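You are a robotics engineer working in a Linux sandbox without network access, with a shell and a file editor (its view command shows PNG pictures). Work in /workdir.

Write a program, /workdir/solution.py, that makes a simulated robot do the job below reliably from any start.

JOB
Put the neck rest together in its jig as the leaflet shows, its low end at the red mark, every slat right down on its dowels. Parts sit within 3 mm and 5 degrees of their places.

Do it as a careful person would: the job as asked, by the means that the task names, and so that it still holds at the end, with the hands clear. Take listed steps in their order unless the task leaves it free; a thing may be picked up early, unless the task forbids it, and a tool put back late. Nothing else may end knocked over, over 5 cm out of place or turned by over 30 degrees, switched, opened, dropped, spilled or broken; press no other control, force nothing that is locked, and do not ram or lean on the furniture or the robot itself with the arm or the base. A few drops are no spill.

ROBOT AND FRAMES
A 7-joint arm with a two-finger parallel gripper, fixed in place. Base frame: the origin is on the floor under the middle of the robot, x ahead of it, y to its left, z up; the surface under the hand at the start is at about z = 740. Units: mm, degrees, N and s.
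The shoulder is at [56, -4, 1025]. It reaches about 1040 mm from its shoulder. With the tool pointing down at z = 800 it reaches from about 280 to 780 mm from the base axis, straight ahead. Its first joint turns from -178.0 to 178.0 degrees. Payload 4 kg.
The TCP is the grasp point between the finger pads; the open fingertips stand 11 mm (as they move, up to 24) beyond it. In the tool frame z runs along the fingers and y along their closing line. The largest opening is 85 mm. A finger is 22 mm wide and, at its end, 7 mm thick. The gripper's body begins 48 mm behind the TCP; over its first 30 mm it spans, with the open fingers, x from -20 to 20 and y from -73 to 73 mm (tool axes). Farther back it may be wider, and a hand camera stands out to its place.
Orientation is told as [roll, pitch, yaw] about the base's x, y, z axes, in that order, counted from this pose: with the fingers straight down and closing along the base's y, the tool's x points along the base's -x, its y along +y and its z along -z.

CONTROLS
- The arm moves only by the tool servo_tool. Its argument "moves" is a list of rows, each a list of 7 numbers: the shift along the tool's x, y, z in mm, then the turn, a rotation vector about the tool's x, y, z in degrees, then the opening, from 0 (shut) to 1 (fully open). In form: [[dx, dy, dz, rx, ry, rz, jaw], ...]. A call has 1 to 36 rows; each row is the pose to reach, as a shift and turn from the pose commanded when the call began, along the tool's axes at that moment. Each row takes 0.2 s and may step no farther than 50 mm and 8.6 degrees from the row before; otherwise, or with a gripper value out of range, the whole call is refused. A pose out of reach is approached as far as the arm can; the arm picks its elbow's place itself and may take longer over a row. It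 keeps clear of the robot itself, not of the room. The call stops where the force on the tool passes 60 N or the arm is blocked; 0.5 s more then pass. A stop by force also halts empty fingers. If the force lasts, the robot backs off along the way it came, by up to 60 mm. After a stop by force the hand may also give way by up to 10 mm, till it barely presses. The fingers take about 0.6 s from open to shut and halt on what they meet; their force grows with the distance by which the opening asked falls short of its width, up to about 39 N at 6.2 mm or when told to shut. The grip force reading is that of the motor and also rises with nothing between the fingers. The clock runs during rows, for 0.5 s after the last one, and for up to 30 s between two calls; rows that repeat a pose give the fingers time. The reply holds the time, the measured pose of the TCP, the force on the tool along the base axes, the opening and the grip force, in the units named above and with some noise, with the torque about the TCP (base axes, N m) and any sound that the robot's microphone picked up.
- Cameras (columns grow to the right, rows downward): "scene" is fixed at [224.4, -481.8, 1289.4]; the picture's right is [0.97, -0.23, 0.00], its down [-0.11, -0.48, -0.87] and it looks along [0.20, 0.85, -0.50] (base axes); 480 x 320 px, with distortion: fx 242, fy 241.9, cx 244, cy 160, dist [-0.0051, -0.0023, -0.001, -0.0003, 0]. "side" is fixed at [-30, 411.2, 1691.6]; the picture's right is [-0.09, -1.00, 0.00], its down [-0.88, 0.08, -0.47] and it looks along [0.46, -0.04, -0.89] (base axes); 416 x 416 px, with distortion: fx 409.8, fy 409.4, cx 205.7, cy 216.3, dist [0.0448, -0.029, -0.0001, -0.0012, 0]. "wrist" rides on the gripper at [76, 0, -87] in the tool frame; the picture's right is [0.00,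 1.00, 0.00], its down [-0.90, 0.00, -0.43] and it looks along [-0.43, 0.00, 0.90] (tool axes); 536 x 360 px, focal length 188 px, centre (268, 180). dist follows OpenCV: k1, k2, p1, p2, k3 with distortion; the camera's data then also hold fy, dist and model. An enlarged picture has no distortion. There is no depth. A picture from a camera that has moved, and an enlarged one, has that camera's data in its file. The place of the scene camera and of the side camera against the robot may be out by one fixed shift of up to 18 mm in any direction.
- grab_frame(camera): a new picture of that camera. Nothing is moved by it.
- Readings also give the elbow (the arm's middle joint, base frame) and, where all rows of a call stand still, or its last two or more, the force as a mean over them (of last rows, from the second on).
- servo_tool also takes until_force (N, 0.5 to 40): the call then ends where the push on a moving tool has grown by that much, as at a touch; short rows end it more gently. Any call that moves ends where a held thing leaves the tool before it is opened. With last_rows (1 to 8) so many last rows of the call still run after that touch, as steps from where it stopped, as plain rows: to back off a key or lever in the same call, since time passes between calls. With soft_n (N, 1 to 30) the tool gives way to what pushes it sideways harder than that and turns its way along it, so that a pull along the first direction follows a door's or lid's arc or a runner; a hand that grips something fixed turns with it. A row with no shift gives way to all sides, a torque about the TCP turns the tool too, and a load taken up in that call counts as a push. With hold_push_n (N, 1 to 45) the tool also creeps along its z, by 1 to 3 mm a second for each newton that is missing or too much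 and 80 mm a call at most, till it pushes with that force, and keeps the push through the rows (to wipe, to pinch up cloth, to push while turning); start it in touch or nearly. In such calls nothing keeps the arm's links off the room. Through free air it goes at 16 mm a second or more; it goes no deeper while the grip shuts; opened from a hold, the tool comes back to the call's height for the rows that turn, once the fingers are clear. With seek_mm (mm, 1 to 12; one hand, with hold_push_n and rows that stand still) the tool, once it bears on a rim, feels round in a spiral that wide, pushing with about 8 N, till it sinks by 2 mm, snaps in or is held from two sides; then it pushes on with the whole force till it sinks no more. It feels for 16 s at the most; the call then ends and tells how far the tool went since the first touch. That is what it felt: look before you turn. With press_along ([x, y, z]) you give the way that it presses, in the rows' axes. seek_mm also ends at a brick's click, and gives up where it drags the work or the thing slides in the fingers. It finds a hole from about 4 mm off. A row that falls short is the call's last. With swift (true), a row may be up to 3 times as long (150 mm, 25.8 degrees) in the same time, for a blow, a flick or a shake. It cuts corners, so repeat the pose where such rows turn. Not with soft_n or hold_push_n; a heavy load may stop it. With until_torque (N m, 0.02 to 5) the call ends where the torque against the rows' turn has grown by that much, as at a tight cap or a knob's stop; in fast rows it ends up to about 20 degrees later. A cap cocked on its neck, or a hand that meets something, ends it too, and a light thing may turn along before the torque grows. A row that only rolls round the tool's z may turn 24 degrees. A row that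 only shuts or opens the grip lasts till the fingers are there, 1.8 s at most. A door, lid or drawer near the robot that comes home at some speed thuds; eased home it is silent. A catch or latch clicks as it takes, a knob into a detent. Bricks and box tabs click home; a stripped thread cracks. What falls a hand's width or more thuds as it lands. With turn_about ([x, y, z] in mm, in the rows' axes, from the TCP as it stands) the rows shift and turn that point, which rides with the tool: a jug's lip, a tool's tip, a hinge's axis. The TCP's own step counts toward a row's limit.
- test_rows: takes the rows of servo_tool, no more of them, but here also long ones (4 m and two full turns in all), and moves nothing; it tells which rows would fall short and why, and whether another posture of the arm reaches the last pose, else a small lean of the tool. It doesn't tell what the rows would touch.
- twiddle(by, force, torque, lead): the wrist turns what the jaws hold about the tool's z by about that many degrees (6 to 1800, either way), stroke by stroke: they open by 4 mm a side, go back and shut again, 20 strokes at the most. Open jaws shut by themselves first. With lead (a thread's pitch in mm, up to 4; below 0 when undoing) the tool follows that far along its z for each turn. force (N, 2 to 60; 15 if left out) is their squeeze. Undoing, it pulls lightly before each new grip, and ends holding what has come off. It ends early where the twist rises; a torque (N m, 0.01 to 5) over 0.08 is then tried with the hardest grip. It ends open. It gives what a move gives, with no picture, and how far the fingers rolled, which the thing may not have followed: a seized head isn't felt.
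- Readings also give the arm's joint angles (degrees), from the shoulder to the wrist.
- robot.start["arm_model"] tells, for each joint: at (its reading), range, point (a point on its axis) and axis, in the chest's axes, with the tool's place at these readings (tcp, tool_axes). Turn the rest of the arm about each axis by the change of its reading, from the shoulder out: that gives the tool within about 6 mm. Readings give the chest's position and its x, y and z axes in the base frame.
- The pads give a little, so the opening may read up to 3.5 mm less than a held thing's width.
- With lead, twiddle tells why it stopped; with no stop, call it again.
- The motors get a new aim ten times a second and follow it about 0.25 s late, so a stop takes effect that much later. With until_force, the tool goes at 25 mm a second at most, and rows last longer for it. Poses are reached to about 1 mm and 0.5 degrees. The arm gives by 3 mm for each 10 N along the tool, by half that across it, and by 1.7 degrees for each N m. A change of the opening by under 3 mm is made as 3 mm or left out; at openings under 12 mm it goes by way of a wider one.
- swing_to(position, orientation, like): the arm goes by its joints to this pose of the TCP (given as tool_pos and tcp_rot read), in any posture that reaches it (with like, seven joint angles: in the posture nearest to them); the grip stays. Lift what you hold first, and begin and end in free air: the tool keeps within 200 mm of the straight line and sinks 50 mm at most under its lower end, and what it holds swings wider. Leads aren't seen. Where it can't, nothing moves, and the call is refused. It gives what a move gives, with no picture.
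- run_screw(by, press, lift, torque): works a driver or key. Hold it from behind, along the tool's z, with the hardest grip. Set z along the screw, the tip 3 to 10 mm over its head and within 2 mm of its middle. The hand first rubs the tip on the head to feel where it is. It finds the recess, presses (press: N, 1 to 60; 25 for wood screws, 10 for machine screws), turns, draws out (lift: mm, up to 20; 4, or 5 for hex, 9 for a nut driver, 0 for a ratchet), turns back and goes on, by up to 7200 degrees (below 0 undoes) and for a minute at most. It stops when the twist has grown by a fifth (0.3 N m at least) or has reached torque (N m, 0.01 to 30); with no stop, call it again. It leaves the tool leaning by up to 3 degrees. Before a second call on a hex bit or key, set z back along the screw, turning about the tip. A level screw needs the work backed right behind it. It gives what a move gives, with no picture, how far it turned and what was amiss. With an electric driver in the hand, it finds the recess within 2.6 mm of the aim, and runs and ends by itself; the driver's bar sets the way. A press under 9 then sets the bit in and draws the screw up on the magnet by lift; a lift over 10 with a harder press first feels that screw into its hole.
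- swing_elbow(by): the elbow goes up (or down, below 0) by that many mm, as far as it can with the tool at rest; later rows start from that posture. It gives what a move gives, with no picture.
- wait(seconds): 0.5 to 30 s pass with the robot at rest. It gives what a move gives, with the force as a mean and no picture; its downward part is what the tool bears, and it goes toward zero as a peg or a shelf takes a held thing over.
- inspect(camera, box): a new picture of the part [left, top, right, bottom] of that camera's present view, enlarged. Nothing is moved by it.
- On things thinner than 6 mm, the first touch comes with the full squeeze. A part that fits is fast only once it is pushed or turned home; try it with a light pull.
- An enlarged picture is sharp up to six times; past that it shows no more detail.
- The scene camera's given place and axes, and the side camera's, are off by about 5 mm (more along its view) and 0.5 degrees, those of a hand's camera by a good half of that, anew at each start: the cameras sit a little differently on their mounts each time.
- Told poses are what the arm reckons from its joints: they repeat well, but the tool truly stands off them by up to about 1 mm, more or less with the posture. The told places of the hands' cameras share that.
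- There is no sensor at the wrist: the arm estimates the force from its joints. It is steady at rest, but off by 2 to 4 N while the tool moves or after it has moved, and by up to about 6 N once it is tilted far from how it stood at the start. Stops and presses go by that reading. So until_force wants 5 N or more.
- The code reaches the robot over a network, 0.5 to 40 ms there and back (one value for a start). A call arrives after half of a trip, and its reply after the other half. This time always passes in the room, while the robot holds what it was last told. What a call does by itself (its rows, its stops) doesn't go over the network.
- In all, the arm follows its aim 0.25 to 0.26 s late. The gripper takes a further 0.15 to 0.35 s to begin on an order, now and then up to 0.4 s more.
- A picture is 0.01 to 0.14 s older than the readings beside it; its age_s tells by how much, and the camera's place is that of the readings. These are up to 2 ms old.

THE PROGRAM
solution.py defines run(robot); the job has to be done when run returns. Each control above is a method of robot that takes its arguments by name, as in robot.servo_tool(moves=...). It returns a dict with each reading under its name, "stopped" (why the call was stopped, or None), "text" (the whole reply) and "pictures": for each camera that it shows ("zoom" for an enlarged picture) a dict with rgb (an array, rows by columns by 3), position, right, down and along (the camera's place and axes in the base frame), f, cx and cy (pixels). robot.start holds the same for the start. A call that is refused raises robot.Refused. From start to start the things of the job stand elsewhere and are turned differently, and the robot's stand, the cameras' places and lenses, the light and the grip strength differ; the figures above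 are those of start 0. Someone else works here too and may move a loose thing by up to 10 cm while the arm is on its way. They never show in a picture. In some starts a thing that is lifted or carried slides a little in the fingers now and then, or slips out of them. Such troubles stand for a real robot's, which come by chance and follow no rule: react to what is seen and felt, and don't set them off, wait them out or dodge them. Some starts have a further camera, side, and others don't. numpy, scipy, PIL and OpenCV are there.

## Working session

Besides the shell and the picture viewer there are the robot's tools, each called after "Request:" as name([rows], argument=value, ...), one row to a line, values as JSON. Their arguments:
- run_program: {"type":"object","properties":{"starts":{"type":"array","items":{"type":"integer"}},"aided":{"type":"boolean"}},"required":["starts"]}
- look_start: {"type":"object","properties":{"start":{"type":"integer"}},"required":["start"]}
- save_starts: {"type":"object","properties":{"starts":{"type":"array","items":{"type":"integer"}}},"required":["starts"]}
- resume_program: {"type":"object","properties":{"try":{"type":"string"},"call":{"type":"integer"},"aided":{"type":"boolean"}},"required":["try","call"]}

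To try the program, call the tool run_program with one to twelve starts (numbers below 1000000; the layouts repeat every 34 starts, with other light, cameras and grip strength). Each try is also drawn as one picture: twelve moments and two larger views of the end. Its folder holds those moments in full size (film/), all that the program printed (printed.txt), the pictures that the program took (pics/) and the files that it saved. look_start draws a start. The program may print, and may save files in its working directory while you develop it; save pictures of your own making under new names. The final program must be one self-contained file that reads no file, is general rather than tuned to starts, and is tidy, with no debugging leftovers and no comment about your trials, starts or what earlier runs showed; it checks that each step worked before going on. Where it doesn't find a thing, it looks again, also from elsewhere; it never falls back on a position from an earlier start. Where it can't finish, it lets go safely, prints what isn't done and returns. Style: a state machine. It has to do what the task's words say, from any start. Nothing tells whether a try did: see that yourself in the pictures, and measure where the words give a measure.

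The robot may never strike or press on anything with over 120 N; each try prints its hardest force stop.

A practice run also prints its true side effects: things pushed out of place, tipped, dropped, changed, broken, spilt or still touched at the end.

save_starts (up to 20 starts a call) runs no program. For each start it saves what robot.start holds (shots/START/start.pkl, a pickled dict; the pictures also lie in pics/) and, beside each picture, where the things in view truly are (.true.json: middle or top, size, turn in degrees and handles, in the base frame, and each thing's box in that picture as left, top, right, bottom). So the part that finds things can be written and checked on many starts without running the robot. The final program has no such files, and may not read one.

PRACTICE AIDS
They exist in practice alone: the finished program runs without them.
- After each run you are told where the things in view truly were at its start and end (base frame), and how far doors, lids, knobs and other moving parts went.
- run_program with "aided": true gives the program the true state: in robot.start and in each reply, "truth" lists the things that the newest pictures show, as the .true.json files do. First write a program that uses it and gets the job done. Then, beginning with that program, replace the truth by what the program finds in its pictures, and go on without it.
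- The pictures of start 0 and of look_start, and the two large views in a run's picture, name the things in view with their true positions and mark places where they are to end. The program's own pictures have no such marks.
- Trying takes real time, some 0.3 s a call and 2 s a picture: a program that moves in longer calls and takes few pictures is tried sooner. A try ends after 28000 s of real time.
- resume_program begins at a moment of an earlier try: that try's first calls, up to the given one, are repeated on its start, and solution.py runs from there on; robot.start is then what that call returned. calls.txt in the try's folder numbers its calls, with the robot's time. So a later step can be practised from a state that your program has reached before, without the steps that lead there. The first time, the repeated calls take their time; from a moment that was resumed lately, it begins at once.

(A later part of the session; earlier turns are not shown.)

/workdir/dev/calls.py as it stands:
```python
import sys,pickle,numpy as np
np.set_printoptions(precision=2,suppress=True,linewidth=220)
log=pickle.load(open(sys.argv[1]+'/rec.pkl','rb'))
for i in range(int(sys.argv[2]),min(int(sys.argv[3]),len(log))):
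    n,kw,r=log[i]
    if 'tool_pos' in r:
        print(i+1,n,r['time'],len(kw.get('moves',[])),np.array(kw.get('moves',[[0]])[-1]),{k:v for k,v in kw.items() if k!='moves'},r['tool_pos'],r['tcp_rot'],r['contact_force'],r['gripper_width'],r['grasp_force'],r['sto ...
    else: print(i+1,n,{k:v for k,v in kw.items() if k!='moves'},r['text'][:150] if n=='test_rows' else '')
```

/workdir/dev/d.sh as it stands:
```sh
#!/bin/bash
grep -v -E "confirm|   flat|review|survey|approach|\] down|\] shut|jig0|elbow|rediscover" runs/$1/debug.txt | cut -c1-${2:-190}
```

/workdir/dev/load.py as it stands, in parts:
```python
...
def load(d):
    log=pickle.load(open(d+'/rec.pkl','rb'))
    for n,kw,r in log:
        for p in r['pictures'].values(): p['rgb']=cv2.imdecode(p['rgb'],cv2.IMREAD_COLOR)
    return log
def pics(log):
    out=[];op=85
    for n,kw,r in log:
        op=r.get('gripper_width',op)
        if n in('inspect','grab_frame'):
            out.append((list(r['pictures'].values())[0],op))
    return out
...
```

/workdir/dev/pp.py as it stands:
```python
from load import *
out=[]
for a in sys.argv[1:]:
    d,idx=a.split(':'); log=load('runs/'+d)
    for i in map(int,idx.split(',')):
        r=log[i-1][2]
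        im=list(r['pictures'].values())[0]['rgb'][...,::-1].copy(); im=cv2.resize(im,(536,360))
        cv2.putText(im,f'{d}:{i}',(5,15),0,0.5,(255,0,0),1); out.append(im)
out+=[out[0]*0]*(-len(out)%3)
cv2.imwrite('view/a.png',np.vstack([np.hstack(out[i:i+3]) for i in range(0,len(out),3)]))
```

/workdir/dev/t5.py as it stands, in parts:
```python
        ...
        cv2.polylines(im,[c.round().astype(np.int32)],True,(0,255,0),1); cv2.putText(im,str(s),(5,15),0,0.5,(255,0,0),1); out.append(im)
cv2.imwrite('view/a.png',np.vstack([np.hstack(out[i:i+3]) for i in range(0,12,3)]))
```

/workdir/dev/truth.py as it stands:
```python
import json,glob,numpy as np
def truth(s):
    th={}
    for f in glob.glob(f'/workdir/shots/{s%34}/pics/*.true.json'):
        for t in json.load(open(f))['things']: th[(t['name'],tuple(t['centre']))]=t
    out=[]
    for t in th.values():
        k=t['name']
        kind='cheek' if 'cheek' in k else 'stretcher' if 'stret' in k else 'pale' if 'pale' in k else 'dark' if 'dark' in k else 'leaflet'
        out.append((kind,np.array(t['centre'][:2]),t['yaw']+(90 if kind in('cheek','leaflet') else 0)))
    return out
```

Request:
run_program(starts=[22,2,7,6], aided=true)

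```text
start 22: the program ran to its end; ended at 525 s after 291 calls; force stops 0; side effects: none; picture: runs/020_start22/film.png
truly, at the start (base frame, mm): notched stretcher middle [249.0, 424.0, 754.0], turned 54.0 degrees; notched stretcher middle [241.0, 494.0, 754.0], turned 45.0 degrees; dowelled cheek middle [122.0, 616.0, 793.0], turned -48.0 degrees; dowelled cheek middle [100.0, 669.0, 793.0], turned -47.0 degrees; pale drilled slat middle [530.0, 194.0, 747.0], turned 48.0 degrees; dark drilled slat middle [657.0, 53.0, 747.0], turned 47.0 degrees; pale drilled slat middle [586.0, 150.0, 747.0], turned 45.0 degrees; pale drilled slat middle [627.0, 114.0, 747.0], turned 43.0 degrees; pale drilled slat middle [187.0, 511.0, 747.0], turned 40.0 degrees; dark drilled slat middle [162.0, 573.0, 747.0], turned 45.0 degrees; pale drilled slat middle [707.0, -11.0, 747.0], turned 35.0 degrees
truly, at the end (base frame, mm): notched stretcher middle [457.0, 385.0, 766.0], turned -45.0 degrees; notched stretcher middle [50.0, 741.0, 754.0], turned -138.0 degrees; dowelled cheek middle [122.0, 616.0, 793.0], turned -48.0 degrees; dowelled cheek middle [100.0, 669.0, 793.0], turned -47.0 degrees; pale drilled slat middle [530.0, 194.0, 747.0], turned 48.0 degrees; dark drilled slat middle [657.0, 53.0, 747.0], turned 47.0 degrees; pale drilled slat middle [586.0, 150.0, 747.0], turned 45.0 degrees; pale drilled slat middle [627.0, 114.0, 747.0], turned 43.0 degrees; pale drilled slat middle [187.0, 511.0, 747.0], turned 40.0 degrees; dark drilled slat middle [162.0, 573.0, 747.0], turned 45.0 degrees; pale drilled slat middle [707.0, -11.0, 747.0], turned 35.0 degrees
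In state 'insert': forced drop
In state 'carry_aside': the part slipped out of the fingers
In state 'search': the arm cannot get there
In state 'search': the arm cannot get there
In state 'search': the arm cannot get there
In state 'search': the arm cannot get there
In state 'search': the arm cannot get there
In state 'search': the arm cannot get there
In state 'search': the arm cannot get there
In state 'search': the arm cannot get there
In state 'search': the arm cannot get there
In state 'search': the arm cannot get there
In state 'search': the arm cannot get there
In state 'search': the arm cannot get there
In state 'search': the arm cannot get there
In state 'search': the arm cannot get there
In state 'search': the arm cannot get there
Not done: part 2 (stretcher), part 3 (cheek), part 4 (cheek), part 5 (pale), part 6 (dark), part 7 (pale), part 8 (pale), part 9 (pale), part 10 (dark), part 11 (pale)

start 2: the program ran to its end; ended at 791 s after 324 calls; force stops 0; side effects: none; picture: runs/020_start2/film.png
truly, at the start (base frame, mm): notched stretcher middle [296.0, 485.0, 754.0], turned 50.0 degrees; notched stretcher middle [241.0, 494.0, 754.0], turned 45.0 degrees; dowelled cheek middle [136.0, 617.0, 793.0], turned -44.0 degrees; dowelled cheek middle [69.0, 679.0, 793.0], turned -61.0 degrees; pale drilled slat middle [510.0, 182.0, 747.0], turned 36.0 degrees; dark drilled slat middle [705.0, 108.0, 747.0], turned 37.0 degrees; pale drilled slat middle [579.0, 156.0, 747.0], turned 45.0 degrees; pale drilled slat middle [589.0, 94.0, 747.0], turned 43.0 degrees; pale drilled slat middle [259.0, 588.0, 747.0], turned 50.0 degrees; dark drilled slat middle [168.0, 585.0, 747.0], turned 45.0 degrees; pale drilled slat middle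 [719.0, -7.0, 747.0], turned -124.0 degrees
truly, at the end (base frame, mm): notched stretcher middle [456.0, 385.0, 766.0], turned -45.0 degrees; notched stretcher middle [357.0, 286.0, 766.0], turned -45.0 degrees; dowelled cheek middle [876.0, -93.0, 750.0], turned -93.0 degrees; dowelled cheek middle [69.0, 679.0, 793.0], turned -61.0 degrees; pale drilled slat middle [510.0, 182.0, 747.0], turned 36.0 degrees; dark drilled slat middle [705.0, 108.0, 747.0], turned 37.0 degrees; pale drilled slat middle [579.0, 156.0, 747.0], turned 45.0 degrees; pale drilled slat middle [589.0, 94.0, 747.0], turned 43.0 degrees; pale drilled slat middle [304.0, 554.0, 747.0], turned 68.0 degrees; dark drilled slat middle [167.0, 585.0, 747.0], turned 45.0 degrees; pale drilled slat middle [719.0, -7.0, 747.0], turned -124.0 degrees
In state 'approach': the part is no longer where it was seen
In state 'insert': forced drop
In state 'put_down': a move fell short
In state 'insert': forced drop
In state 'carry_aside': there is no free spot for the part
In state 'carry_aside': there is no free spot for the part
In state 'carry_aside': there is no free spot for the part
In state 'carry_aside': there is no free spot for the part
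In state 'carry_aside': there is no free spot for the part
In state 'take': the fingers did not shut on the part
In state 'carry_aside': there is no free spot for the part
In state 'carry_aside': there is no free spot for the part
In state 'put_down': a move fell short
Not done: part 3 (cheek), part 4 (cheek), part 5 (pale), part 6 (dark), part 7 (pale), part 8 (pale), part 9 (pale), part 10 (dark), part 11 (pale)

start 7: the program ran to its end; ended at 676 s after 323 calls; force stops 0; side effects: none; picture: runs/020_start7/film.png
truly, at the start (base frame, mm): notched stretcher middle [469.0, 178.0, 754.0], turned -6.0 degrees; notched stretcher middle [457.0, 223.0, 754.0], turned 0.0 degrees; dowelled cheek middle [466.0, 402.0, 793.0], turned -87.0 degrees; dowelled cheek middle [457.0, 468.0, 793.0], turned -86.0 degrees; pale drilled slat middle [452.0, -199.0, 747.0], turned -2.0 degrees; dark drilled slat middle [455.0, -363.0, 747.0], turned -1.0 degrees; pale drilled slat middle [456.0, -262.0, 747.0], turned 1.0 degrees; pale drilled slat middle [470.0, -308.0, 747.0], turned 0.0 degrees; pale drilled slat middle [437.0, 269.0, 747.0], turned -1.0 degrees; dark drilled slat middle [446.0, 344.0, 747.0], turned 3.0 degrees; pale drilled slat middle [503.0, -462.0, 747.0], turned -19.0 degrees
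truly, at the end (base frame, mm): notched stretcher middle [545.0, 0.0, 766.0], turned -90.0 degrees; notched stretcher middle [489.0, 216.0, 754.0], turned -178.0 degrees; dowelled cheek middle [466.0, 402.0, 793.0], turned -87.0 degrees; dowelled cheek middle [457.0, 468.0, 793.0], turned -86.0 degrees; pale drilled slat middle [452.0, -197.0, 747.0], turned -2.0 degrees; dark drilled slat middle [455.0, -363.0, 747.0], turned -1.0 degrees; pale drilled slat middle [456.0, -262.0, 747.0], turned 1.0 degrees; pale drilled slat middle [470.0, -308.0, 747.0], turned 0.0 degrees; pale drilled slat middle [437.0, 269.0, 747.0], turned -1.0 degrees; dark drilled slat middle [446.0, 344.0, 747.0], turned 3.0 degrees; pale drilled slat middle [503.0, -462.0, 747.0], turned -19.0 degrees; leaflet middle [852.0, 62.0, 873.0], turned -94.0 degrees
In state 'insert': forced drop
In state 'search': the arm cannot get there
In state 'search': the arm cannot get there
In state 'search': the arm cannot get there
In state 'search': the arm cannot get there
In state 'search': the arm cannot get there
In state 'search': the arm cannot get there
In state 'search': the arm cannot get there
In state 'search': the arm cannot get there
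In state 'search': the arm cannot get there
In state 'search': the arm cannot get there
In state 'search': the arm cannot get there
In state 'search': the arm cannot get there
In state 'search': the arm cannot get there
Not done: part 2 (stretcher), part 3 (cheek), part 4 (cheek), part 5 (pale), part 6 (dark), part 7 (pale), part 8 (pale), part 9 (pale), part 10 (dark), part 11 (pale)

start 6: the program ran to its end; ended at 766 s after 325 calls; force stops 0; side effects: none; picture: runs/020_start6/film.png
truly, at the start (base frame, mm): notched stretcher middle [490.0, 522.0, 754.0], turned 39.0 degrees; notched stretcher middle [389.0, 525.0, 754.0], turned 45.0 degrees; dowelled cheek middle [255.0, 590.0, 793.0], turned -46.0 degrees; dowelled cheek middle [284.0, 698.0, 793.0], turned -40.0 degrees; pale drilled slat middle [657.0, 192.0, 747.0], turned 50.0 degrees; dark drilled slat middle [824.0, 100.0, 747.0], turned 43.0 degrees; pale drilled slat middle [729.0, 163.0, 747.0], turned 47.0 degrees; pale drilled slat middle [776.0, 132.0, 747.0], turned 47.0 degrees; pale drilled slat middle [360.0, 560.0, 747.0], turned 43.0 degrees; dark drilled slat middle [303.0, 573.0, 747.0], turned 45.0 degrees; pale drilled slat middle [921.0, 59.0, 747.0], turned -134.0 degrees
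truly, at the end (base frame, mm): notched stretcher middle [597.0, 386.0, 766.0], turned -45.0 degrees; notched stretcher middle [498.0, 286.0, 766.0], turned -45.0 degrees; dowelled cheek middle [635.0, 249.0, 799.0], turned -45.0 degrees; dowelled cheek middle [419.0, 462.0, 793.0], turned -45.0 degrees; pale drilled slat middle [657.0, 192.0, 747.0], turned 50.0 degrees; dark drilled slat middle [824.0, 100.0, 747.0], turned 43.0 degrees; pale drilled slat middle [729.0, 163.0, 747.0], turned 47.0 degrees; pale drilled slat middle [776.0, 132.0, 747.0], turned 47.0 degrees; pale drilled slat middle [360.0, 560.0, 747.0], turned 43.0 degrees; dark drilled slat middle [303.0, 573.0, 747.0], turned 45.0 degrees; pale drilled slat middle [921.0, 59.0, 747.0], turned -134.0 degrees; leaflet middle [777.0, 633.0, 873.0], turned -46.0 degrees
In state 'insert': forced drop
In state 'insert': forced drop
In state 'insert': a move fell short
In state 'insert': a move fell short
In state 'insert': a move fell short
In state 'insert': a move fell short
In state 'insert': a move fell short
In state 'insert': a move fell short
In state 'insert': a move fell short
In state 'insert': a move fell short
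Not done: part 3 (cheek), part 4 (cheek), part 5 (pale), part 6 (dark), part 7 (pale), part 8 (pale), part 9 (pale), part 10 (dark), part 11 (pale)
```

```bash
cd /workdir; dev/d.sh 020_start22 330 | grep -v -E "taken|in place|pressed|truth|HELD" | sed -E 's/\| contact_force.*joint angles/| j/' | head -30; echo; dev/d.sh 020_start7 430 | grep -v -E "taken|in place|pressed|truth|HELD" | sed -E 's/\| contact_force.*joint angles/| j/' | head -34
```

```text
[22] jig [407.06 335.55 752.59] 44.99 [-0.45  0.66 -1.31  0.1  -0.01 -0.02] [0.65 0.65]
[22] DROP STEPS {1, 3, 5, 7, 8}
[30] == step 0 stretcher [249.72 424.19 740.59] roll -0.0 hand [-4.19  0.   33.66] [ 0.17 -0.   -0.98] 26.0 4.13 True 0 0
[41] in hand [ 0.01  0.01 -0.2 ] 0.43 [ 0.44  0.06 -0.12 -0.03  0.76 -0.  ] 0.45 15.8
[43] insert False [-0.8   0.18  0.12 -0.22  0.31  0.17] [-1.2, -0.1, 5.8] [56.7, 49.9, 12.3, 81.5, 0.3, 50.4, -93.6]
[50] == step 1 stretcher [241.35 493.88 740.59] roll -0.0 hand [-7.45  0.   34.33] [ 0.31 -0.   -0.95] 26.0 3.15 True 0 0
[60] FORCED DROP 9 9 24.1 [288.09 413.6  792.72]
[68] astray stretcher [280.16 434.01 769.05] -167.97 -88.18 sunk -1.3 sil [0.93] [0.41 0.41 0.41 0.41 0.41 0.41]
[68] == step 1 stretcher [280.16 434.01 769.05] roll -88.18 hand [-117.75  -19.87   40.35] [ 0.    0.82 -0.57] 24.5 17.2 False -90 0
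[77] put down at [ 30. 555. -12.] 0.0 0.0

[22] jig [474.01   0.72 751.49] 0.14 [ 1.39  2.    0.32 -0.06  0.2   0.09] [0.66 0.69]
[22] DROP STEPS {1, 2, 5, 6, 9}
[54] == step 0 stretcher [468.68 178.19 739.49] roll 0.0 hand [ 4.19 -0.   33.66] [-0.17  0.   -0.98] 26.0 4.36 True 0 0
[65] in hand [ 0.    0.02 -0.74] 0.41 [ 0.07 -0.02  0.75  0.03 -1.15 -0.03] 0.46 15.8
[67] insert False [ 0.24 -0.57 -0.35 -0.19  0.09  0.04] [-0.1, -0.5, 3.6] [15.8, 43.3, 13.7, 97.6, 1.3, 40.7, -96.8]
[74] == step 1 stretcher [455.79 222.49 739.49] roll 0.0 hand [-4.19  0.   33.66] [ 0.17 -0.   -0.98] 26.0 4.11 True 0 0
[86] FORCED DROP 10 10 24.1 [433.07 118.78 792.27]
[94] astray stretcher [436.28 141.31 771.2 ] 163.99 91.3 sunk 0.11 sil [0.96] [0.35 0.35 0.35 0.35 0.34 0.34]
[98] astray pale [436.55 269.   739.49] 179.31 -0.0 sunk -0.0 sil [0.35] [0.46 0.4  0.33 0.26 0.25 0.21]
[98] == step 1 stretcher [436.28 141.31 771.2 ] roll 91.3 hand [-117.75   19.87   40.35] [ 0.   -0.82 -0.57] 24.5 16.0 False 90 0
[107] put down at [  30. -180.  -12.] 0.0 0.0
[110] in hand [-0.01 -0.01  0.55] 0.26 [-0.17 -0.13  1.03  0.09 -0.09  0.22] 0.23 14.8
[111] set [59.9, 76.7, 68.1, 127.9, -33.0, 22.8, -72.1]
[121] astray stretcher [ 503.54 -175.36  747.49] 177.55 90.0 sunk 0.0 sil [0.97] [0.41 0.41 0.41 0.41 0.41 0.41]
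[121] == step 1 stretcher [ 503.54 -175.36  747.49] roll 90.0 hand [-7.91 24.1  14.  ] [-0.17 -0.98 -0.  ] 32.0 45.29 False 90 90
[129] put down at [ 15.   181.79  -4.  ] -180.0 90.0
[131] in hand [ 0.   -1.62 -0.  ] 0.19 [-0.53 -1.54 -0.01  0.01 -0.15  0.7 ] 0.21 28.1
[132] set [32.8, 39.4, 8.4, 109.2, -2.1, 22.9, -24.8]
[141] == step 1 stretcher [488.79 182.99 747.49] roll 90.0 hand [117.75  19.87  40.35] [ 0.   -0.82 -0.57] 24.5 15.9 False 90 0
[149] put down at [ 15. 210. -12.] -180.0 0.0
[151] in hand [-0.02  0.02  6.18] 0.17 [-1.85  0.    6.67  0.03  2.36 -0.18] 0.24 14.8
[152] set [-49.1, 74.4, -54.9, 128.6, 4.4, 10.3, 102.8]
```

```bash
cd /workdir; dev/d.sh 020_start2 430 | grep -v -E "taken|in place|pressed|HELD" | sed -E 's/\| contact_force.*joint angles/| j/' | cut -c1-200 | head -70; echo; dev/d.sh 020_start6 430 | grep -v -E "taken|in place|pressed|HELD" | sed -E 's/\| contact_force.*joint angles/| j/' | cut -c1-220 | sed -n 18,45p
```

```text
[21] jig [407.08 336.7  751.7 ] 44.86 [ 0.92  0.66 -0.03  0.14  0.13  0.05] [0.63 0.67]
[21] DROP STEPS {1, 2, 4, 6, 9}
[29] == step 0 stretcher [296.05 485.83 739.7 ] roll -0.0 hand [-4.19  0.   33.66] [ 0.17 -0.   -0.98] 26.0 3.33 True 0 0
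[39]    truth notched stretcher in part [0.31 0.04 0.15] in tool [ 0.33 -0.04 -0.09] 50.0 0
[42] in hand [-0.01  0.   -0.08] 0.37 [ 0.71 -0.09 -0.4   0.05  0.92 -0.03] 0.42 16.0
[42]    truth notched stretcher in part [ 0.5  -0.58 -0.26] in tool [0.44 0.59 0.34] -45.0 0
[45] insert False [ 0.13  0.03  0.06 -0.05  0.14 -0.19] [0.5, -3.2, 4.4] [71.9, 54.6, 40.9, 83.4, -28.4, 53.3, -72.5]
[53] == step 1 stretcher [241.67 495.28 739.7 ] roll 0.0 hand [-7.45  0.   34.33] [ 0.31 -0.   -0.95] 26.0 3.11 True 0 0
[64] astray stretcher [336.07 501.74 739.7 ] 42.04 0.0 sunk -0.0 sil [0.72] [0.29 0.27 0.27 0.26 0.26 0.25]
[64] == step 1 stretcher [336.07 501.76 739.7 ] roll 0.0 hand [-7.45  0.   34.33] [ 0.31 -0.   -0.95] 24.0 3.35 True 0 0
[73]    truth notched stretcher in part [-0.56 -0.03  0.36] in tool [-0.42  0.03 -0.51] 42.0 0
[74] route [3, 3, 2, 2, 2, 2, 2, 2, 2]
[76] FORCED DROP 16 16 23.9 [338.2  346.34 791.76]
[84] astray stretcher [322.97 370.52 760.04] 4.48 59.83 sunk 0.2 sil [0.95] [0.4 0.4 0.4 0.4 0.4 0.4]
[84] == step 1 stretcher [322.97 370.52 760.04] roll 59.83 hand [117.75  19.87  40.35] [ 0.   -0.82 -0.57] 18.5 21.49 False 90 0
[94]    truth notched stretcher in part [-0.93  1.16  0.9 ] in tool [ 0.06  0.93 -1.47] 5.0 59
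[95] put down at [  30. -525.  -12.] 0.0 0.0
[95] route [1, 0]
[97] in hand [-0.   -0.   -0.37] 0.31 [-0.49 -0.11 -0.74  0.04  0.41 -0.22] 0.32 14.8
[97]    truth notched stretcher in part [-0.51  0.38 -0.4 ] in tool [-0.55  0.51 -0.08] 45.0 0
[103] set [36.0, 81.7, 45.2, 44.2, 13.4, 43.8, -87.5]
[103]    truth notched stretcher in part [-1.16  1.16  0.14] in tool [-0.56  1.15 -1.03] 45.0 0
[114] == step 1 stretcher [800.69 -13.07 739.7 ] roll -0.0 hand [-7.45  0.   34.33] [ 0.31 -0.   -0.95] 26.0 2.27 True 0 0
[122]    truth notched stretcher in part [-0.17 -0.42  0.29] in tool [-0.07  0.42 -0.32] 45.0 0
[125] in hand [ 0.02 -0.   -0.3 ] 0.44 [ 0.76  0.06 -0.37 -0.02  0.84 -0.07] 0.49 16.0
[125]    truth notched stretcher in part [-0.49 -0.5   0.25] in tool [-0.39  0.5  -0.39] -45.0 0
[127] insert False [ 0.22 -0.29 -0.15 -0.14 -0.16  0.04] [1.4, -2.4, 6.7] [90.2, 48.0, 49.5, 111.7, -27.1, 38.0, -74.1]
[135] == step 2 cheek [137.03 618.55 739.7 ] roll 0.0 hand [17.6   0.   59.22] [ 0.31 -0.   -0.95] 30.0 2.1 True 0 0
[142]    truth dowelled cheek in part [-0.7  -0.75  0.34] in tool [-0.56  0.74 -0.55] -44.0 0
[145] FORCED DROP 11 11 28.4 [211.53 539.21 767.03]
[153] astray cheek [187.87 566.47 764.93] 49.53 89.81 sunk 0.24 sil [0.89] [0.26 0.26 0.14 0.06 0.03 0.02]
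[153] == step 2 cheek [187.87 566.47 764.93] roll 89.81 hand [-7.58 18.36 80.9 ] [ 0.14 -0.93 -0.35] 18.0 15.79 False 90 0
[161]    truth dowelled cheek in part [ 0.6  -0.    0.08] in tool [0.14 0.58 0.06] -47.0 90
[163] set [47.3, 45.7, -18.9, 100.9, -12.6, 23.8, 69.1]
[163]    truth dowelled cheek in part [-0.15  0.14  0.36] in tool [-0.31 -0.   -0.27] 137.0 90
[172] == step 2 cheek [188.75 566.84 765.5 ] roll 90.85 hand [29.51 18.36 95.88] [ 0.14 -0.93 -0.35] 18.0 15.83 False 90 0
[180]    truth dowelled cheek in part [-0.32  0.15 -0.42] in tool [ 0.31 -0.46 -0.04] -48.0 90
[181] put down at [  43.25 -525.    -12.  ] 0.0 0.0
[181] route [9, 0]
[184] in hand [ 0.01  0.   -3.08] 0.06 [-22.1    0.03  -9.59  -0.04  -1.35   0.02] 0.07 7.9
[184]    truth dowelled cheek in part [ 0.64  5.47 -0.7 ] in tool [ 2.87  0.35 -4.73] -65.0 11
[185] set [52.4, 82.4, 66.1, 82.4, 23.3, 10.0, 50.8]
[185]    truth dowelled cheek in part [-2.15  7.52  1.61] in tool [ 0.68 -1.36 -7.84] -62.0 6
[189] route [17, 7, 9, 0]
[196] astray cheek [803.86 -26.64 749.7 ] 33.55 90.0 sunk -0.0 sil [0.95] [0.29 0.29 0.29 0.29 0.29 0.23]
[196] == step 2 cheek [803.86 -26.64 749.7 ] roll 90.0 hand [ 9.03 14.7  35.02] [ 0.31 -0.95 -0.  ] 80.04 30.62 False 90 90
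[205]    truth dowelled cheek in part [-0.69  0.11 -0.34] in tool [-0.62 -0.33 -0.32] 106.0 90
[207] set [-11.6, 72.3, -10.9, 36.1, -2.4, 58.3, 43.6]
[207]    truth dowelled cheek in part [-0.58  0.21 -0.14] in tool [-0.48 -0.14 -0.38] -68.0 90
[216] == step 2 cheek [804.33 -26.6  749.7 ] roll 90.0 hand [ 7.2  15.23 35.02] [ 0.42 -0.91 -0.  ] 80.04 32.03 False 90 90
[223]    truth dowelled cheek in part [ 0.01  0.43 -0.54] in tool [ 0.18 -0.54 -0.39] 128.0 90
[225] set [-12.8, 68.3, -5.9, 47.5, -16.4, 47.5, 54.9]
[225]    truth dowelled cheek in part [-0.05  0.63 -0.45] in tool [ 0.22 -0.45 -0.59] -138.0 90
[235] == step 2 cheek [805.46 -27.36 749.7 ] roll 90.0 hand [ 9.03 19.7  35.02] [ 0.31 -0.95 -0.  ] 80.04 32.96 False 90 90
[243]    truth dowelled cheek in part [ 0.01  0.45 -0.56] in tool [ 0.14 -0.55 -0.43] -55.0 90
[245] set [-11.8, 72.8, -12.6, 34.3, -0.2, 59.9, 44.0]
[245]    truth dowelled cheek in part [ 0.65  0.25 -0.59] in tool [ 0.69 -0.6  -0.04] -55.0 90
[254] == step 2 cheek [806.93 -27.85 749.7 ] roll 90.0 hand [ 5.48 15.47 35.02] [ 0.53 -0.85 -0.  ] 80.04 33.45 False 90 90
[261]    truth dowelled cheek in part [-0.16  0.33 -0.7 ] in tool [ 0.04 -0.7  -0.36] -61.0 90
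[263] set [-19.1, 67.7, -15.2, 54.7, -17.1, 38.4, 62.9]
[263]    truth dowelled cheek in part [-0.58  0.23 -0.63] in tool [-0.37 -0.63 -0.5 ] -149.0 90
[273] == step 2 cheek [807.41 -27.97 749.7 ] roll 90.0 hand [ 7.2  20.23 35.02] [ 0.42 -0.91 -0.  ] 80.04 33.72 False 90 90
[289] astray cheek [828.97 -53.73 749.7 ] 41.15 90.0 sunk -0.0 sil [0.95] [0.28 0.28 0.28 0.28 0.28 0.28]
[289] == step 2 cheek [828.97 -53.73 749.7 ] roll 90.0 hand [ 3.66 15.39 35.02] [ 0.64 -0.77 -0.  ] 80.04 35.18 False 90 90
[296]    truth dowelled cheek in part [-0.47  0.56 -0.11] in tool [ 0.01 -0.12 -0.72] 116.0 90
[307] astray cheek [833.76 -55.5  749.7 ] 47.78 90.0 sunk -0.0 sil [0.96] [0.29 0.29 0.29 0.29 0.29 0.29]
[307] == step 2 cheek [833.76 -55.5  749.7 ] roll 90.0 hand [ 2.05 14.94 35.02] [ 0.74 -0.67 -0.  ] 80.04 36.89 False 90 90
[317]    truth dowelled cheek in part [-0.6   0.57 -0.3 ] in tool [ 0.03 -0.29 -0.82] 123.0 91
[322] set [-24.0, 78.0, -10.5, 39.7, -45.2, 53.0, 97.0]
[322]    truth dowelled cheek in part [ 0.13 -0.79  0.43] in tool [-0.5   0.43  0.63] 124.0 91

[93] == step 2 cheek [255.22 588.81 739.42] roll 0.0 hand [17.6   0.   59.22] [ 0.31 -0.   -0.95] 30.0 0.77 True 0 0
[101]    truth dowelled cheek in part [0.38 0.85 0.66] in tool [ 0.57 -0.85 -0.51] -46.0 0
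[104] FORCED DROP 34 34 27.9 [617.37 264.16 796.98]
[111] astray cheek [599.45 282.22 792.58] 44.8 104.09 sunk -4.88 sil [0.86] [0.1  0.07 0.07 0.07 0.06 0.06]
[115] astray cheek [0.13 0.09 0.09 0.09 0.09 0.08]
[119] astray cheek [0.15 0.15 0.12 0.1  0.1  0.1 ]
[123] astray cheek [495.99 899.3  868.23] 147.51 151.47 sunk 45.39 sil [0.23] [0.21 0.21 0.16 0.15 0.15 0.13]
[123] == step 2 cheek [283.46 697.1  739.42] roll -0.0 hand [14.88  0.   59.4 ] [ 0.42 -0.   -0.91] 30.0 2.13 True 0 0
[130]    truth dowelled cheek in part [0.07 0.36 0.43] in tool [ 0.25 -0.36 -0.36] -40.0 0
[131] route [9, 4, 0]
[134] in hand [ 0.   -0.02 -0.47] 0.48 [ 0.39 -0.01 -0.73  0.01 -0.13 -0.04] 0.49 20.1
[134]    truth dowelled cheek in part [ 0.01 -0.21  0.53] in tool [ 0.24  0.21 -0.48] -45.0 0
[135] put down at [ 13.25 180.   -12.  ] 0.0 0.0
[139] in hand [-0.01  0.   -0.54] 0.37 [ 0.09  0.01 -0.61  0.    0.44 -0.  ] 0.43 20.1
[139]    truth dowelled cheek in part [0.38 0.35 1.08] in tool [ 0.81 -0.36 -0.82] -45.0 1
[140] set [48.1, 44.2, -8.2, 98.7, 37.3, 14.8, -42.3]
[140]    truth dowelled cheek in part [0.96 0.28 1.22] in tool [ 1.39 -0.29 -0.7 ] -45.0 0
[149] == step 2 cheek [428.88 472.1  739.42] roll -0.0 hand [17.6   0.   59.22] [ 0.31 -0.   -0.95] 30.0 0.43 True 0 0
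[158]    truth dowelled cheek in part [-0.25  0.05  0.41] in tool [-0.11 -0.05 -0.47] -45.0 0
[161] in hand [ 0.   -0.   -0.17] 0.51 [-0.24 -0.01  0.05  0.02  0.15  0.  ] 0.51 20.1
[161]    truth dowelled cheek in part [0.25 0.12 0.78] in tool [ 0.48 -0.13 -0.66] -45.0 0
[162] put down at [ -1.75 180.   -12.  ] 0.0 0.0
[166] in hand [ 0.   -0.   -0.78] 0.37 [ 2.32 -0.03 -3.32  0.06 -1.17 -0.04] 0.46 20.1
[166]    truth dowelled cheek in part [ 2.31  0.26 -3.72] in tool [ 1.04 -0.25  4.25] -45.0 2
[167] set [57.1, 44.3, 7.0, 92.6, -6.7, 25.8, -2.0]
[167]    truth dowelled cheek in part [ 2.21 -0.29 -3.  ] in tool [1.18 0.31 3.54] -45.0 0
[176] == step 2 cheek [421.03 462.78 739.42] roll -0.0 hand [17.6   0.   59.22] [ 0.31 -0.   -0.95] 30.0 0.43 True 0 0
[183]    truth dowelled cheek in part [0.65 0.23 0.83] in tool [ 0.87 -0.23 -0.59] -45.0 0
```

```bash
cd /workdir; python3 dev/calls.py runs/020_start22 76 90 j | sed -E 's/\{\}//; s/the commanded pose is now the measured one//' | cut -c1-330; echo; python3 dev/calls.py runs/020_start7 148 162 j | sed -E 's/\{\}//; s/the commanded pose is now the measured one//' | cut -c1-330; echo;  python3 dev/calls.py runs/020_start6 129 136 j | cut -c1-330; grep TROUBLE runs/020_start6/debug.txt | sed -n 3p
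```

```text
77 servo_tool 169.6 4 [ -8.78   0.   -13.38  -0.     0.     0.     0.  ]  [395.2, 418.5, 826.7] [-12.0, -32.7, 108.2] [-0.8, 0.4, -1.7] 14.8 38.7 None [41.1, 37.6, 6.3, 114.3, -83.3, 29.7, -36.4]
78 servo_tool 176.1 27 [-145.5   157.82   32.46  -24.77   15.68  -92.15    0.  ]  [206.0, 520.7, 850.8] [-7.1, 6.2, -162.8] [-0.3, 0.4, -0.1] 14.8 38.6 None [85.5, 37.3, 16.4, 94.3, -13.5, 40.8, -46.0]
79 servo_tool 181.0 22 [-143.72 -165.    -56.03   36.9    22.88  -86.98    0.  ]  [14.8, 626.4, 909.6] [-2.2, 44.7, -69.8] [0.2, -1.1, -1.8] 14.8 39.3 None [60.8, 39.2, -35.3, 107.0, 21.6, -0.8, 7.8]
80 servo_tool 183.5 13 [-47.03 -31.95 106.8   16.69   9.82 -16.3    0.  ]  [-33.4, 651.7, 804.0] [0.8, 55.2, -44.4] [0.3, 0.4, -2.3] 0.0 31.6 stopped in row 11: the held thing left the tool;  [48.4, 71.8, -54.6, 98.4, 44.3, -1.6, 29.3]
81 servo_tool 184.8 4 [ 32.85   0.   -22.83   0.     0.     0.     0.  ]  [-33.9, 651.5, 844.0] [0.8, 55.0, -44.5] [-1.1, -1.1, -4.4] 0.0 30.9 None [47.3, 67.9, -57.7, 98.9, 42.7, 1.9, 27.8]
82 swing_elbow 190.1 0 [0] {'by': 200} [-33.6, 651.6, 844.0] [0.8, 55.1, -44.4] [-0.3, -0.8, -2.6] 0.0 31.5 None [51.4, 62.5, -48.0, 99.1, -81.2, 7.8, 146.5]
83 servo_tool 195.8 25 [171.76 -41.6  -68.69 -64.24 -20.36  72.24   0.47]  [-93.1, 650.7, 1023.3] [-0.1, 28.5, -141.0] [-0.1, 1.5, 0.4] 40.0 0.1 None [96.4, 59.1, -69.3, 45.9, -97.1, -101.8, 84.9]
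84 servo_tool 197.2 5 [-0.96 -1.32 -1.12 -1.11 -0.5   1.88  0.47]  [-95.1, 650.6, 1024.1] [0.1, 28.2, -143.0] [0.2, 0.5, 0.7] 40.0 0.0 None [97.9, 59.6, -68.6, 43.0, -97.1, -103.1, 84.6]
85 inspect {'camera': 'wrist', 'box': [102, 0, 431, 220]} 
86 swing_elbow 199.5 0 [0] {'by': 200} [-95.3, 650.7, 1024.6] [0.1, 28.2, -143.0] [-0.4, 1.1, 0.0] 40.0 0.0 None [107.8, 49.7, -23.8, 43.6, -133.9, -88.1, 92.3]
87 servo_tool 203.8 19 [117.5   69.45  24.49  19.01 -14.9  -51.7    0.47]  [38.8, 663.9, 1057.6] [-0.3, 12.1, -88.3] [-1.9, 0.1, -0.5] 40.0 0.1 None [77.7, 48.5, -46.0, 41.1, -144.2, -87.3, 165.6]
88 inspect {'camera': 'wrist', 'box': [111, 0, 433, 216]} 
89 swing_elbow 205.2 0 [0] {'by': 200} [38.7, 664.1, 1057.7] [-0.3, 12.0, -88.3] [0.8, 0.7, -0.3] 40.0 0.0 None [83.3, 45.0, -25.4, 41.3, -160.8, -84.4, 171.9]
90 servo_tool 208.2 19 [-15.34 133.72  30.66  18.65  14.6  -52.03   0.47]  [92.4, 662.1, 1047.3] [0.0, 18.4, -66.5] [-0.8, -0.9, -0.5] 40.0 0.1 None [62.4, 71.4, -117.9, 52.4, -86.9, -104.8, 175.2]

149 servo_tool 352.2 4 [ -9.18  -0.   -13.11   0.     0.    -0.     0.  ]  [371.6, 222.0, 783.3] [-0.2, -35.0, -89.6] [0.6, 0.9, -2.2] 14.8 28.3 None [58.8, 50.6, 11.1, 94.5, 14.9, 63.8, 30.8]
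150 servo_tool 358.1 22 [-34.86  -0.72   4.82  -0.08  90.01   0.04   0.  ]  [371.3, 191.1, 799.3] [0.2, 54.8, -89.6] [-0.9, -1.3, -0.7] 14.8 28.8 None [-49.9, 72.0, -56.9, 129.4, 2.8, 11.4, 102.0]
151 inspect {'camera': 'wrist', 'box': [234, 95, 536, 297]} 
152 servo_tool 360.9 13 [-22.88  -0.06  16.14   0.     0.     0.     0.  ] {'until_force': 7} [371.4, 191.3, 780.5] [0.0, 54.7, -89.6] [-0.1, 0.7, 0.2] 14.8 28.7 stopped in row 11: the force on the tool changed by as much as was asked; the commanded pose now lies on the row's line, as far along as the tool got [-49.1, 74.4, -54.
153 servo_tool 362.4 4 [0.   0.   0.   0.   0.   0.   0.24]  [371.4, 191.2, 780.5] [0.0, 54.7, -89.6] [-0.6, 0.5, -0.6] 20.9 0.0 None [-49.2, 74.4, -54.9, 128.6, 4.4, 10.3, 102.8]
154 servo_tool 363.9 5 [ 23.67   0.   -16.76   0.     0.     0.     0.24]  [371.0, 190.7, 809.6] [0.0, 54.7, -89.6] [-0.2, 0.0, -0.4] 20.9 0.0 None [-50.4, 70.5, -58.1, 129.5, 2.7, 12.5, 100.6]
155 servo_tool 365.0 3 [  0.    -0.   -30.     0.     0.     0.     0.24]  [371.6, 166.8, 826.5] [0.0, 54.7, -89.6] [-0.4, 0.9, -1.1] 20.9 0.2 None [-55.1, 68.1, -60.0, 128.6, 2.8, 18.5, 100.6]
156 swing_elbow 368.6 0 [0] {'by': 200} [371.1, 166.3, 826.9] [0.0, 54.8, -89.6] [0.4, -0.5, -2.0] 20.9 0.0 None [-24.0, 46.6, -11.3, 129.8, -67.9, 48.4, 171.5]
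157 servo_tool 372.6 23 [206.25   7.35  -7.77 -67.68 -23.28  68.77   0.47]  [374.8, 191.4, 871.9] [1.5, 48.9, -109.9] [0.6, 1.7, -2.6] 39.6 0.2 None [-53.7, 70.6, -84.6, 145.1, -62.7, -28.6, 136.0]
158 swing_elbow 377.2 0 [0] {'by': 200} [375.1, 191.5, 872.3] [1.5, 48.8, -109.8] [-0.1, 0.8, 0.7] 39.6 0.2 None [-45.0, 45.0, -55.7, 145.0, 41.7, -15.5, 31.9]
159 servo_tool 378.5 24 [191.8  -33.64 -26.08 -60.41 -24.93  74.98   0.47]  [375.8, 191.6, 876.9] [1.4, 48.8, -110.1] [0.4, 0.8, 2.0] 39.6 0.2 None [-46.1, 44.6, -57.5, 144.8, 41.7, -14.4, 31.1]
160 swing_elbow 379.8 0 [0] {'by': 200} [375.5, 191.7, 876.8] [1.1, 48.9, -110.5] [0.7, 1.3, 1.0] 39.6 0.1 None [-43.0, 41.3, -51.7, 145.0, 54.1, -18.3, 18.5]
161 servo_tool 380.9 24 [187.96 -35.48 -23.14 -60.42 -24.8   74.49   0.47]  [375.2, 192.6, 881.0] [1.2, 48.8, -111.0] [0.1, 1.4, -2.3] 39.6 0.0 None [-43.5, 40.6, -53.2, 145.2, 52.2, -17.8, 18.8]
162 swing_elbow 381.9 0 [0] {'by': 200} [375.2, 192.3, 881.0] [1.1, 48.8, -111.0] [0.4, 0.6, -2.2] 39.6 0.1 None [-42.4, 39.5, -51.0, 145.2, 56.1, -19.2, 15.1]

130 inspect {'camera': 'wrist', 'box': [107, 0, 429, 216]} 
131 servo_tool 341.5 4 [  6.79   0.   -14.49   0.     0.    -0.     0.  ] {} [292.9, 708.7, 814.6] [-0.3, 25.0, -130.1] [-1.6, 0.4, -2.6] 20.1 39.6 None [70.0, 58.2, -13.7, 62.4, 33.9, 41.4, -47.2]
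132 servo_tool 348.8 34 [-82.63 457.57 -82.04  -1.89   0.07   4.01   0.  ] {} [573.6, 331.2, 853.3] [-0.4, 24.9, -134.5] [-0.9, 0.7, -3.1] 20.1 40.1 None [9.7, 42.9, -31.3, 95.3, 33.5, 25.0, -11.6]
133 servo_tool 351.5 11 [-0.6  78.52 -5.09 -0.47  0.17  0.74  0.  ] {} [627.9, 274.1, 859.2] [-0.1, 25.1, -135.0] [0.1, 0.7, 1.4] 20.1 39.9 None [-0.4, 46.1, -36.1, 89.9, 32.1, 29.4, -1.5]
134 inspect {'camera': 'wrist', 'box': [106, 0, 428, 216]} 
135 servo_tool 352.7 3 [-5.76 -0.18 12.79  0.04 -0.03  0.29  0.  ] {} [628.4, 274.5, 858.7] [0.6, 25.6, -135.1] [-8.6, -4.9, 21.4] 20.1 40.0 None [0.4, 45.7, -34.9, 90.5, 32.6, 28.0, -2.5]
136 servo_tool 358.6 24 [  -5.86 -280.59   38.09    0.85   -0.54    0.05    0.  ] {} [438.9, 482.5, 807.3] [-0.8, 24.9, -135.4] [-1.4, -2.0, -5.6] 20.1 40.0 None [46.1, 43.7, -11.1, 97.8, 36.6, 17.1, -40.8]
[135] TROUBLE insert a move fell short time: 352.7 | tool_pos: [628.4, 274.5, 858.7] | tcp_rot: [0.6, 25.6, -135.1] | contact_force: [-8.6, -4.9, 21.4] | mean force: [-8.7, -5.09, 21.17] | moment: [-0.19, -0.27, 0.08] | gripper_width: 20.1 | grasp_force: 40.0 | joint angles: [0.4, 45.7, -34.9, 90.5, 32.6, 28.0, -2.5] | elbow: [359.0, -3.9, 1321.0] | joints allow a turn about the tool's z of: [250.0, -200.0] | chest position: [-0.6, -0.3, 1024.7] | chest axes: [[1.0, 0.0, 0.0006], [0.0, 1.0, 0.0003], [-0.0006, -0.0003, 1.0]]
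```

```bash
cd /workdir; python3 dev/calls.py runs/020_start6 104 112 | cut -c1-100; cd dev; cd ..; python3 dev/pp.py 020_start6:107,109,111 020_start7:110,116,119 020_start2:161,180,184
```

```text
105 servo_tool 218.7 4 [ 12.36  -0.   -38.04   0.     0.     0.     0.33] {} [629.8, 276.2, 896.2] [
106 servo_tool 223.4 21 [  -4.23 -157.03 -134.61  -28.88    8.51   68.24    0.47] {} [486.6, 355.2, 
107 inspect {'camera': 'wrist', 'box': [108, 0, 430, 216]} 
108 servo_tool 227.8 19 [117.25  69.28  22.95  18.63 -14.39 -51.76   0.47] {} [553.3, 238.7, 1057.4]
109 inspect {'camera': 'wrist', 'box': [116, 0, 437, 216]} 
110 servo_tool 232.1 19 [-16.24 133.36  32.25  19.11  14.52 -51.83   0.47] {} [603.1, 114.7, 1023.0]
111 inspect {'camera': 'wrist', 'box': [111, 0, 432, 216]} 
112 servo_tool 266.9 26 [ 412.64 -479.76   84.9   -13.38  -12.73   33.55    0.47] {} [194.0, 589.4, Traceback (most recent call last):
  File "/workdir/dev/pp.py", line 7, in <module>
    im=list(r['pictures'].values())[0]['rgb'][...,::-1].copy(); im=cv2.resize(im,(536,360))
       ~~~~~~~~~~~~~~~~~~~~~~~~~~~~^^^
IndexError: list index out of range
```

```bash
cd /workdir; python3 dev/calls.py runs/020_start7 108 121 | grep inspect | cut -c1-20;  python3 dev/calls.py runs/020_start2 160 185 | grep -E "inspect|grab" | cut -c1-20; cat > dev/pp.py <<'E'
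from load import *
out=[]
for a in sys.argv[1:]:
    d,idx=a.split(':'); log=load('runs/'+d)
    for i in map(int,idx.split(',')):
        while not(log[i-1][0] in('inspect','grab_frame')): i+=1
        r=log[i-1][2]
        im=list(r['pictures'].values())[0]['rgb'][...,::-1].copy(); im=cv2.resize(im,(536,360))
        cv2.putText(im,f'{d}:{i}',(5,15),0,0.5,(255,0,0),1); out.append(im)
out+=[out[0]*0]*(-len(out)%3)
cv2.imwrite('view/a.png',np.vstack([np.hstack(out[i:i+3]) for i in range(0,len(out),3)]))
E
python3 dev/pp.py 020_start6:107,109,111 020_start7:110,116,119 020_start2:161,180,184
```

```text
110 inspect {'camera
117 inspect {'camera
119 inspect {'camera
121 inspect {'camera
161 grab_frame {'cam
168 inspect {'camera
170 inspect {'camera
172 inspect {'camera
175 inspect {'camera
177 inspect {'camera
180 inspect {'camera
184 inspect {'camera
```

View /workdir/view/a.png

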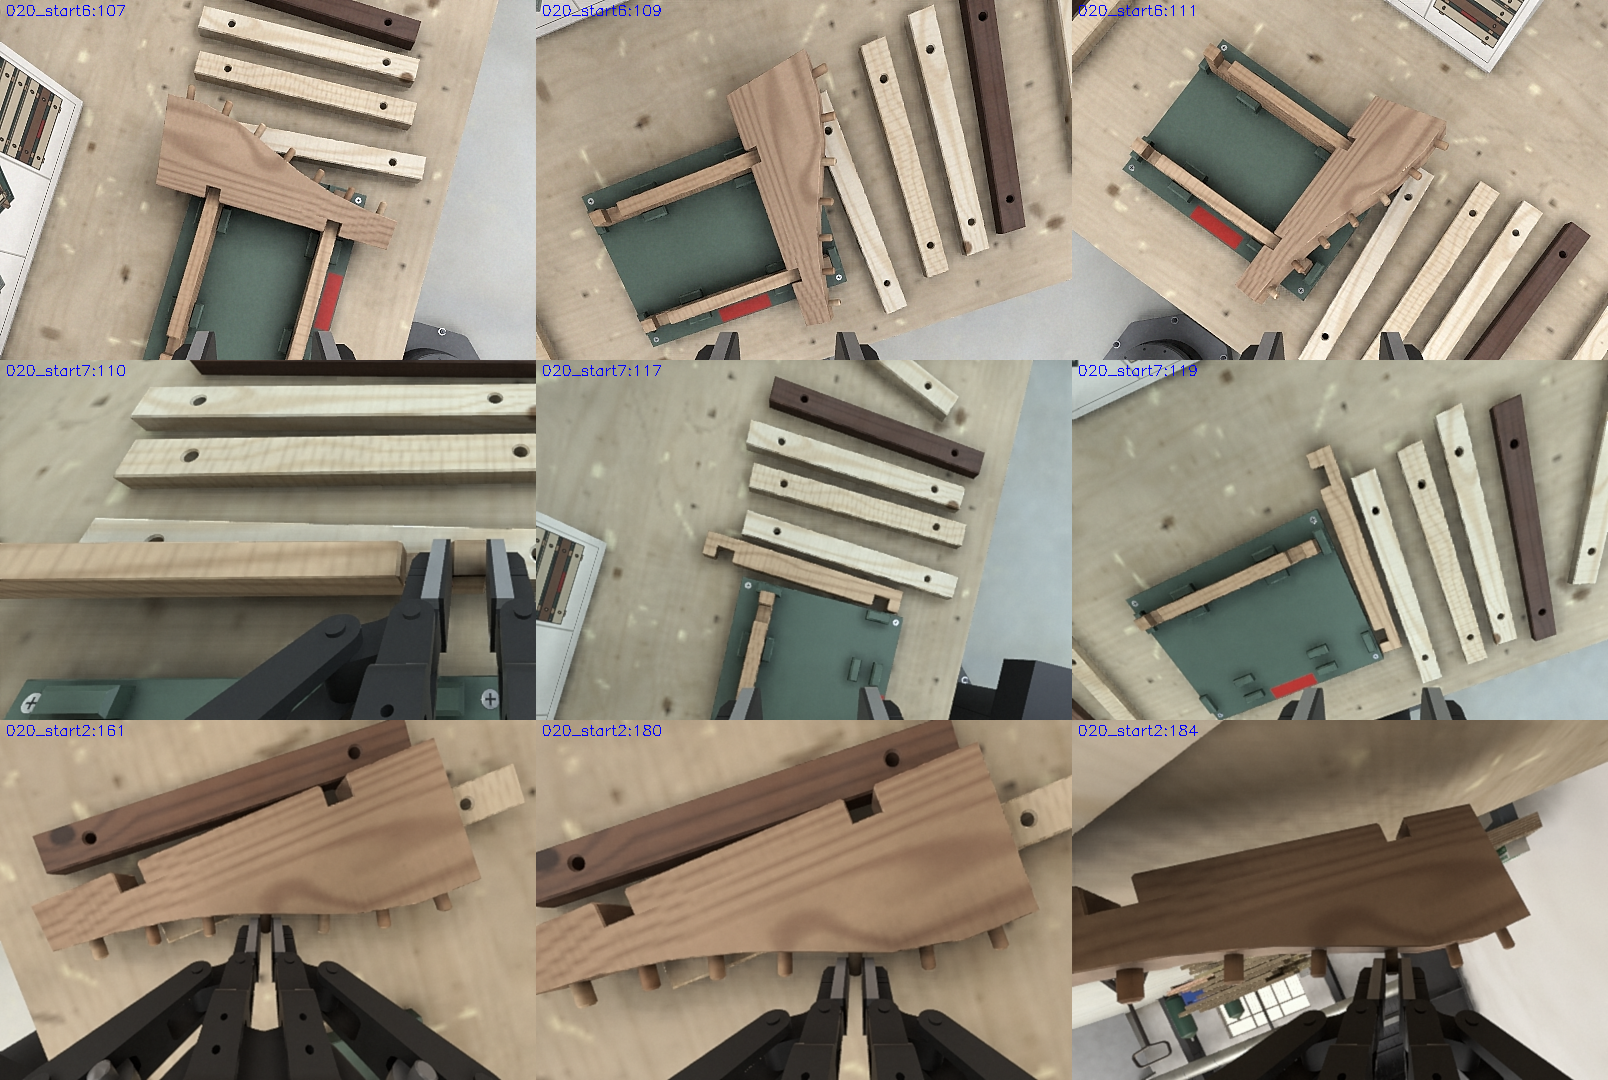

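```bash
cd /workdir; grep -E "survey" runs/020_start7/debug.txt | cut -c1-520 | head -3; for d in runs/020* runs/019* runs/018* runs/017*; do grep -m1 survey $d/debug.txt | sed -E 's/\[\(.*\)\]//'; done; python3 dev/pp.py 020_start7:23,26,29,31,33,36
```

```text
[54] survey [('dark', [-28.0, 343.0, -12.0]), ('pale', [-37.0, 268.0, -12.0]), ('stretcher', [-5.0, 177.0, -12.0]), ('stretcher', [-18.0, 222.0, -12.0]), ('cheek', [-8.0, 402.0, -12.0]), ('cheek', [-17.0, 467.0, -12.0]), ('dark', [-21.0, -362.0, -12.0]), ('pale', [28.0, -461.0, -12.0]), ('pale', [-19.0, -261.0, -12.0]), ('pale', [-5.0, -308.0, -12.0])] ['pale']
[98] survey [('dark', [-29.0, 344.0, -12.0]), ('pale', [-38.0, 269.0, -12.0]), ('cheek', [-8.0, 402.0, -12.0]), ('cheek', [-17.0, 467.0, -12.0]), ('dark', [-21.0, -362.0, -12.0]), ('pale', [28.0, -461.0, -12.0]), ('pale', [-19.0, -261.0, -12.0]), ('pale', [-5.0, -308.0, -12.0]), ('stretcher', [-37.0, 141.0, 20.0]), ('pale', [-37.0, 268.0, -12.0])] []
[121] survey [('dark', [-29.0, 344.0, -12.0]), ('pale', [-38.0, 269.0, -12.0]), ('cheek', [-8.0, 402.0, -12.0]), ('cheek', [-17.0, 467.0, -12.0]), ('dark', [-21.0, -363.0, -12.0]), ('pale', [28.0, -461.0, -12.0]), ('pale', [-19.0, -262.0, -12.0]), ('pale', [-6.0, -308.0, -12.0]), ('pale', [-37.0, 268.0, -12.0]), ('stretcher', [29.0, -176.0, -4.0])] []
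[29] survey  []
[30] survey  []
[31] survey  []
[54] survey  ['pale']
[30] survey  []
[30] survey  []
[30] survey  []
[31] survey  []
[32] survey  []
[32] survey  []
```

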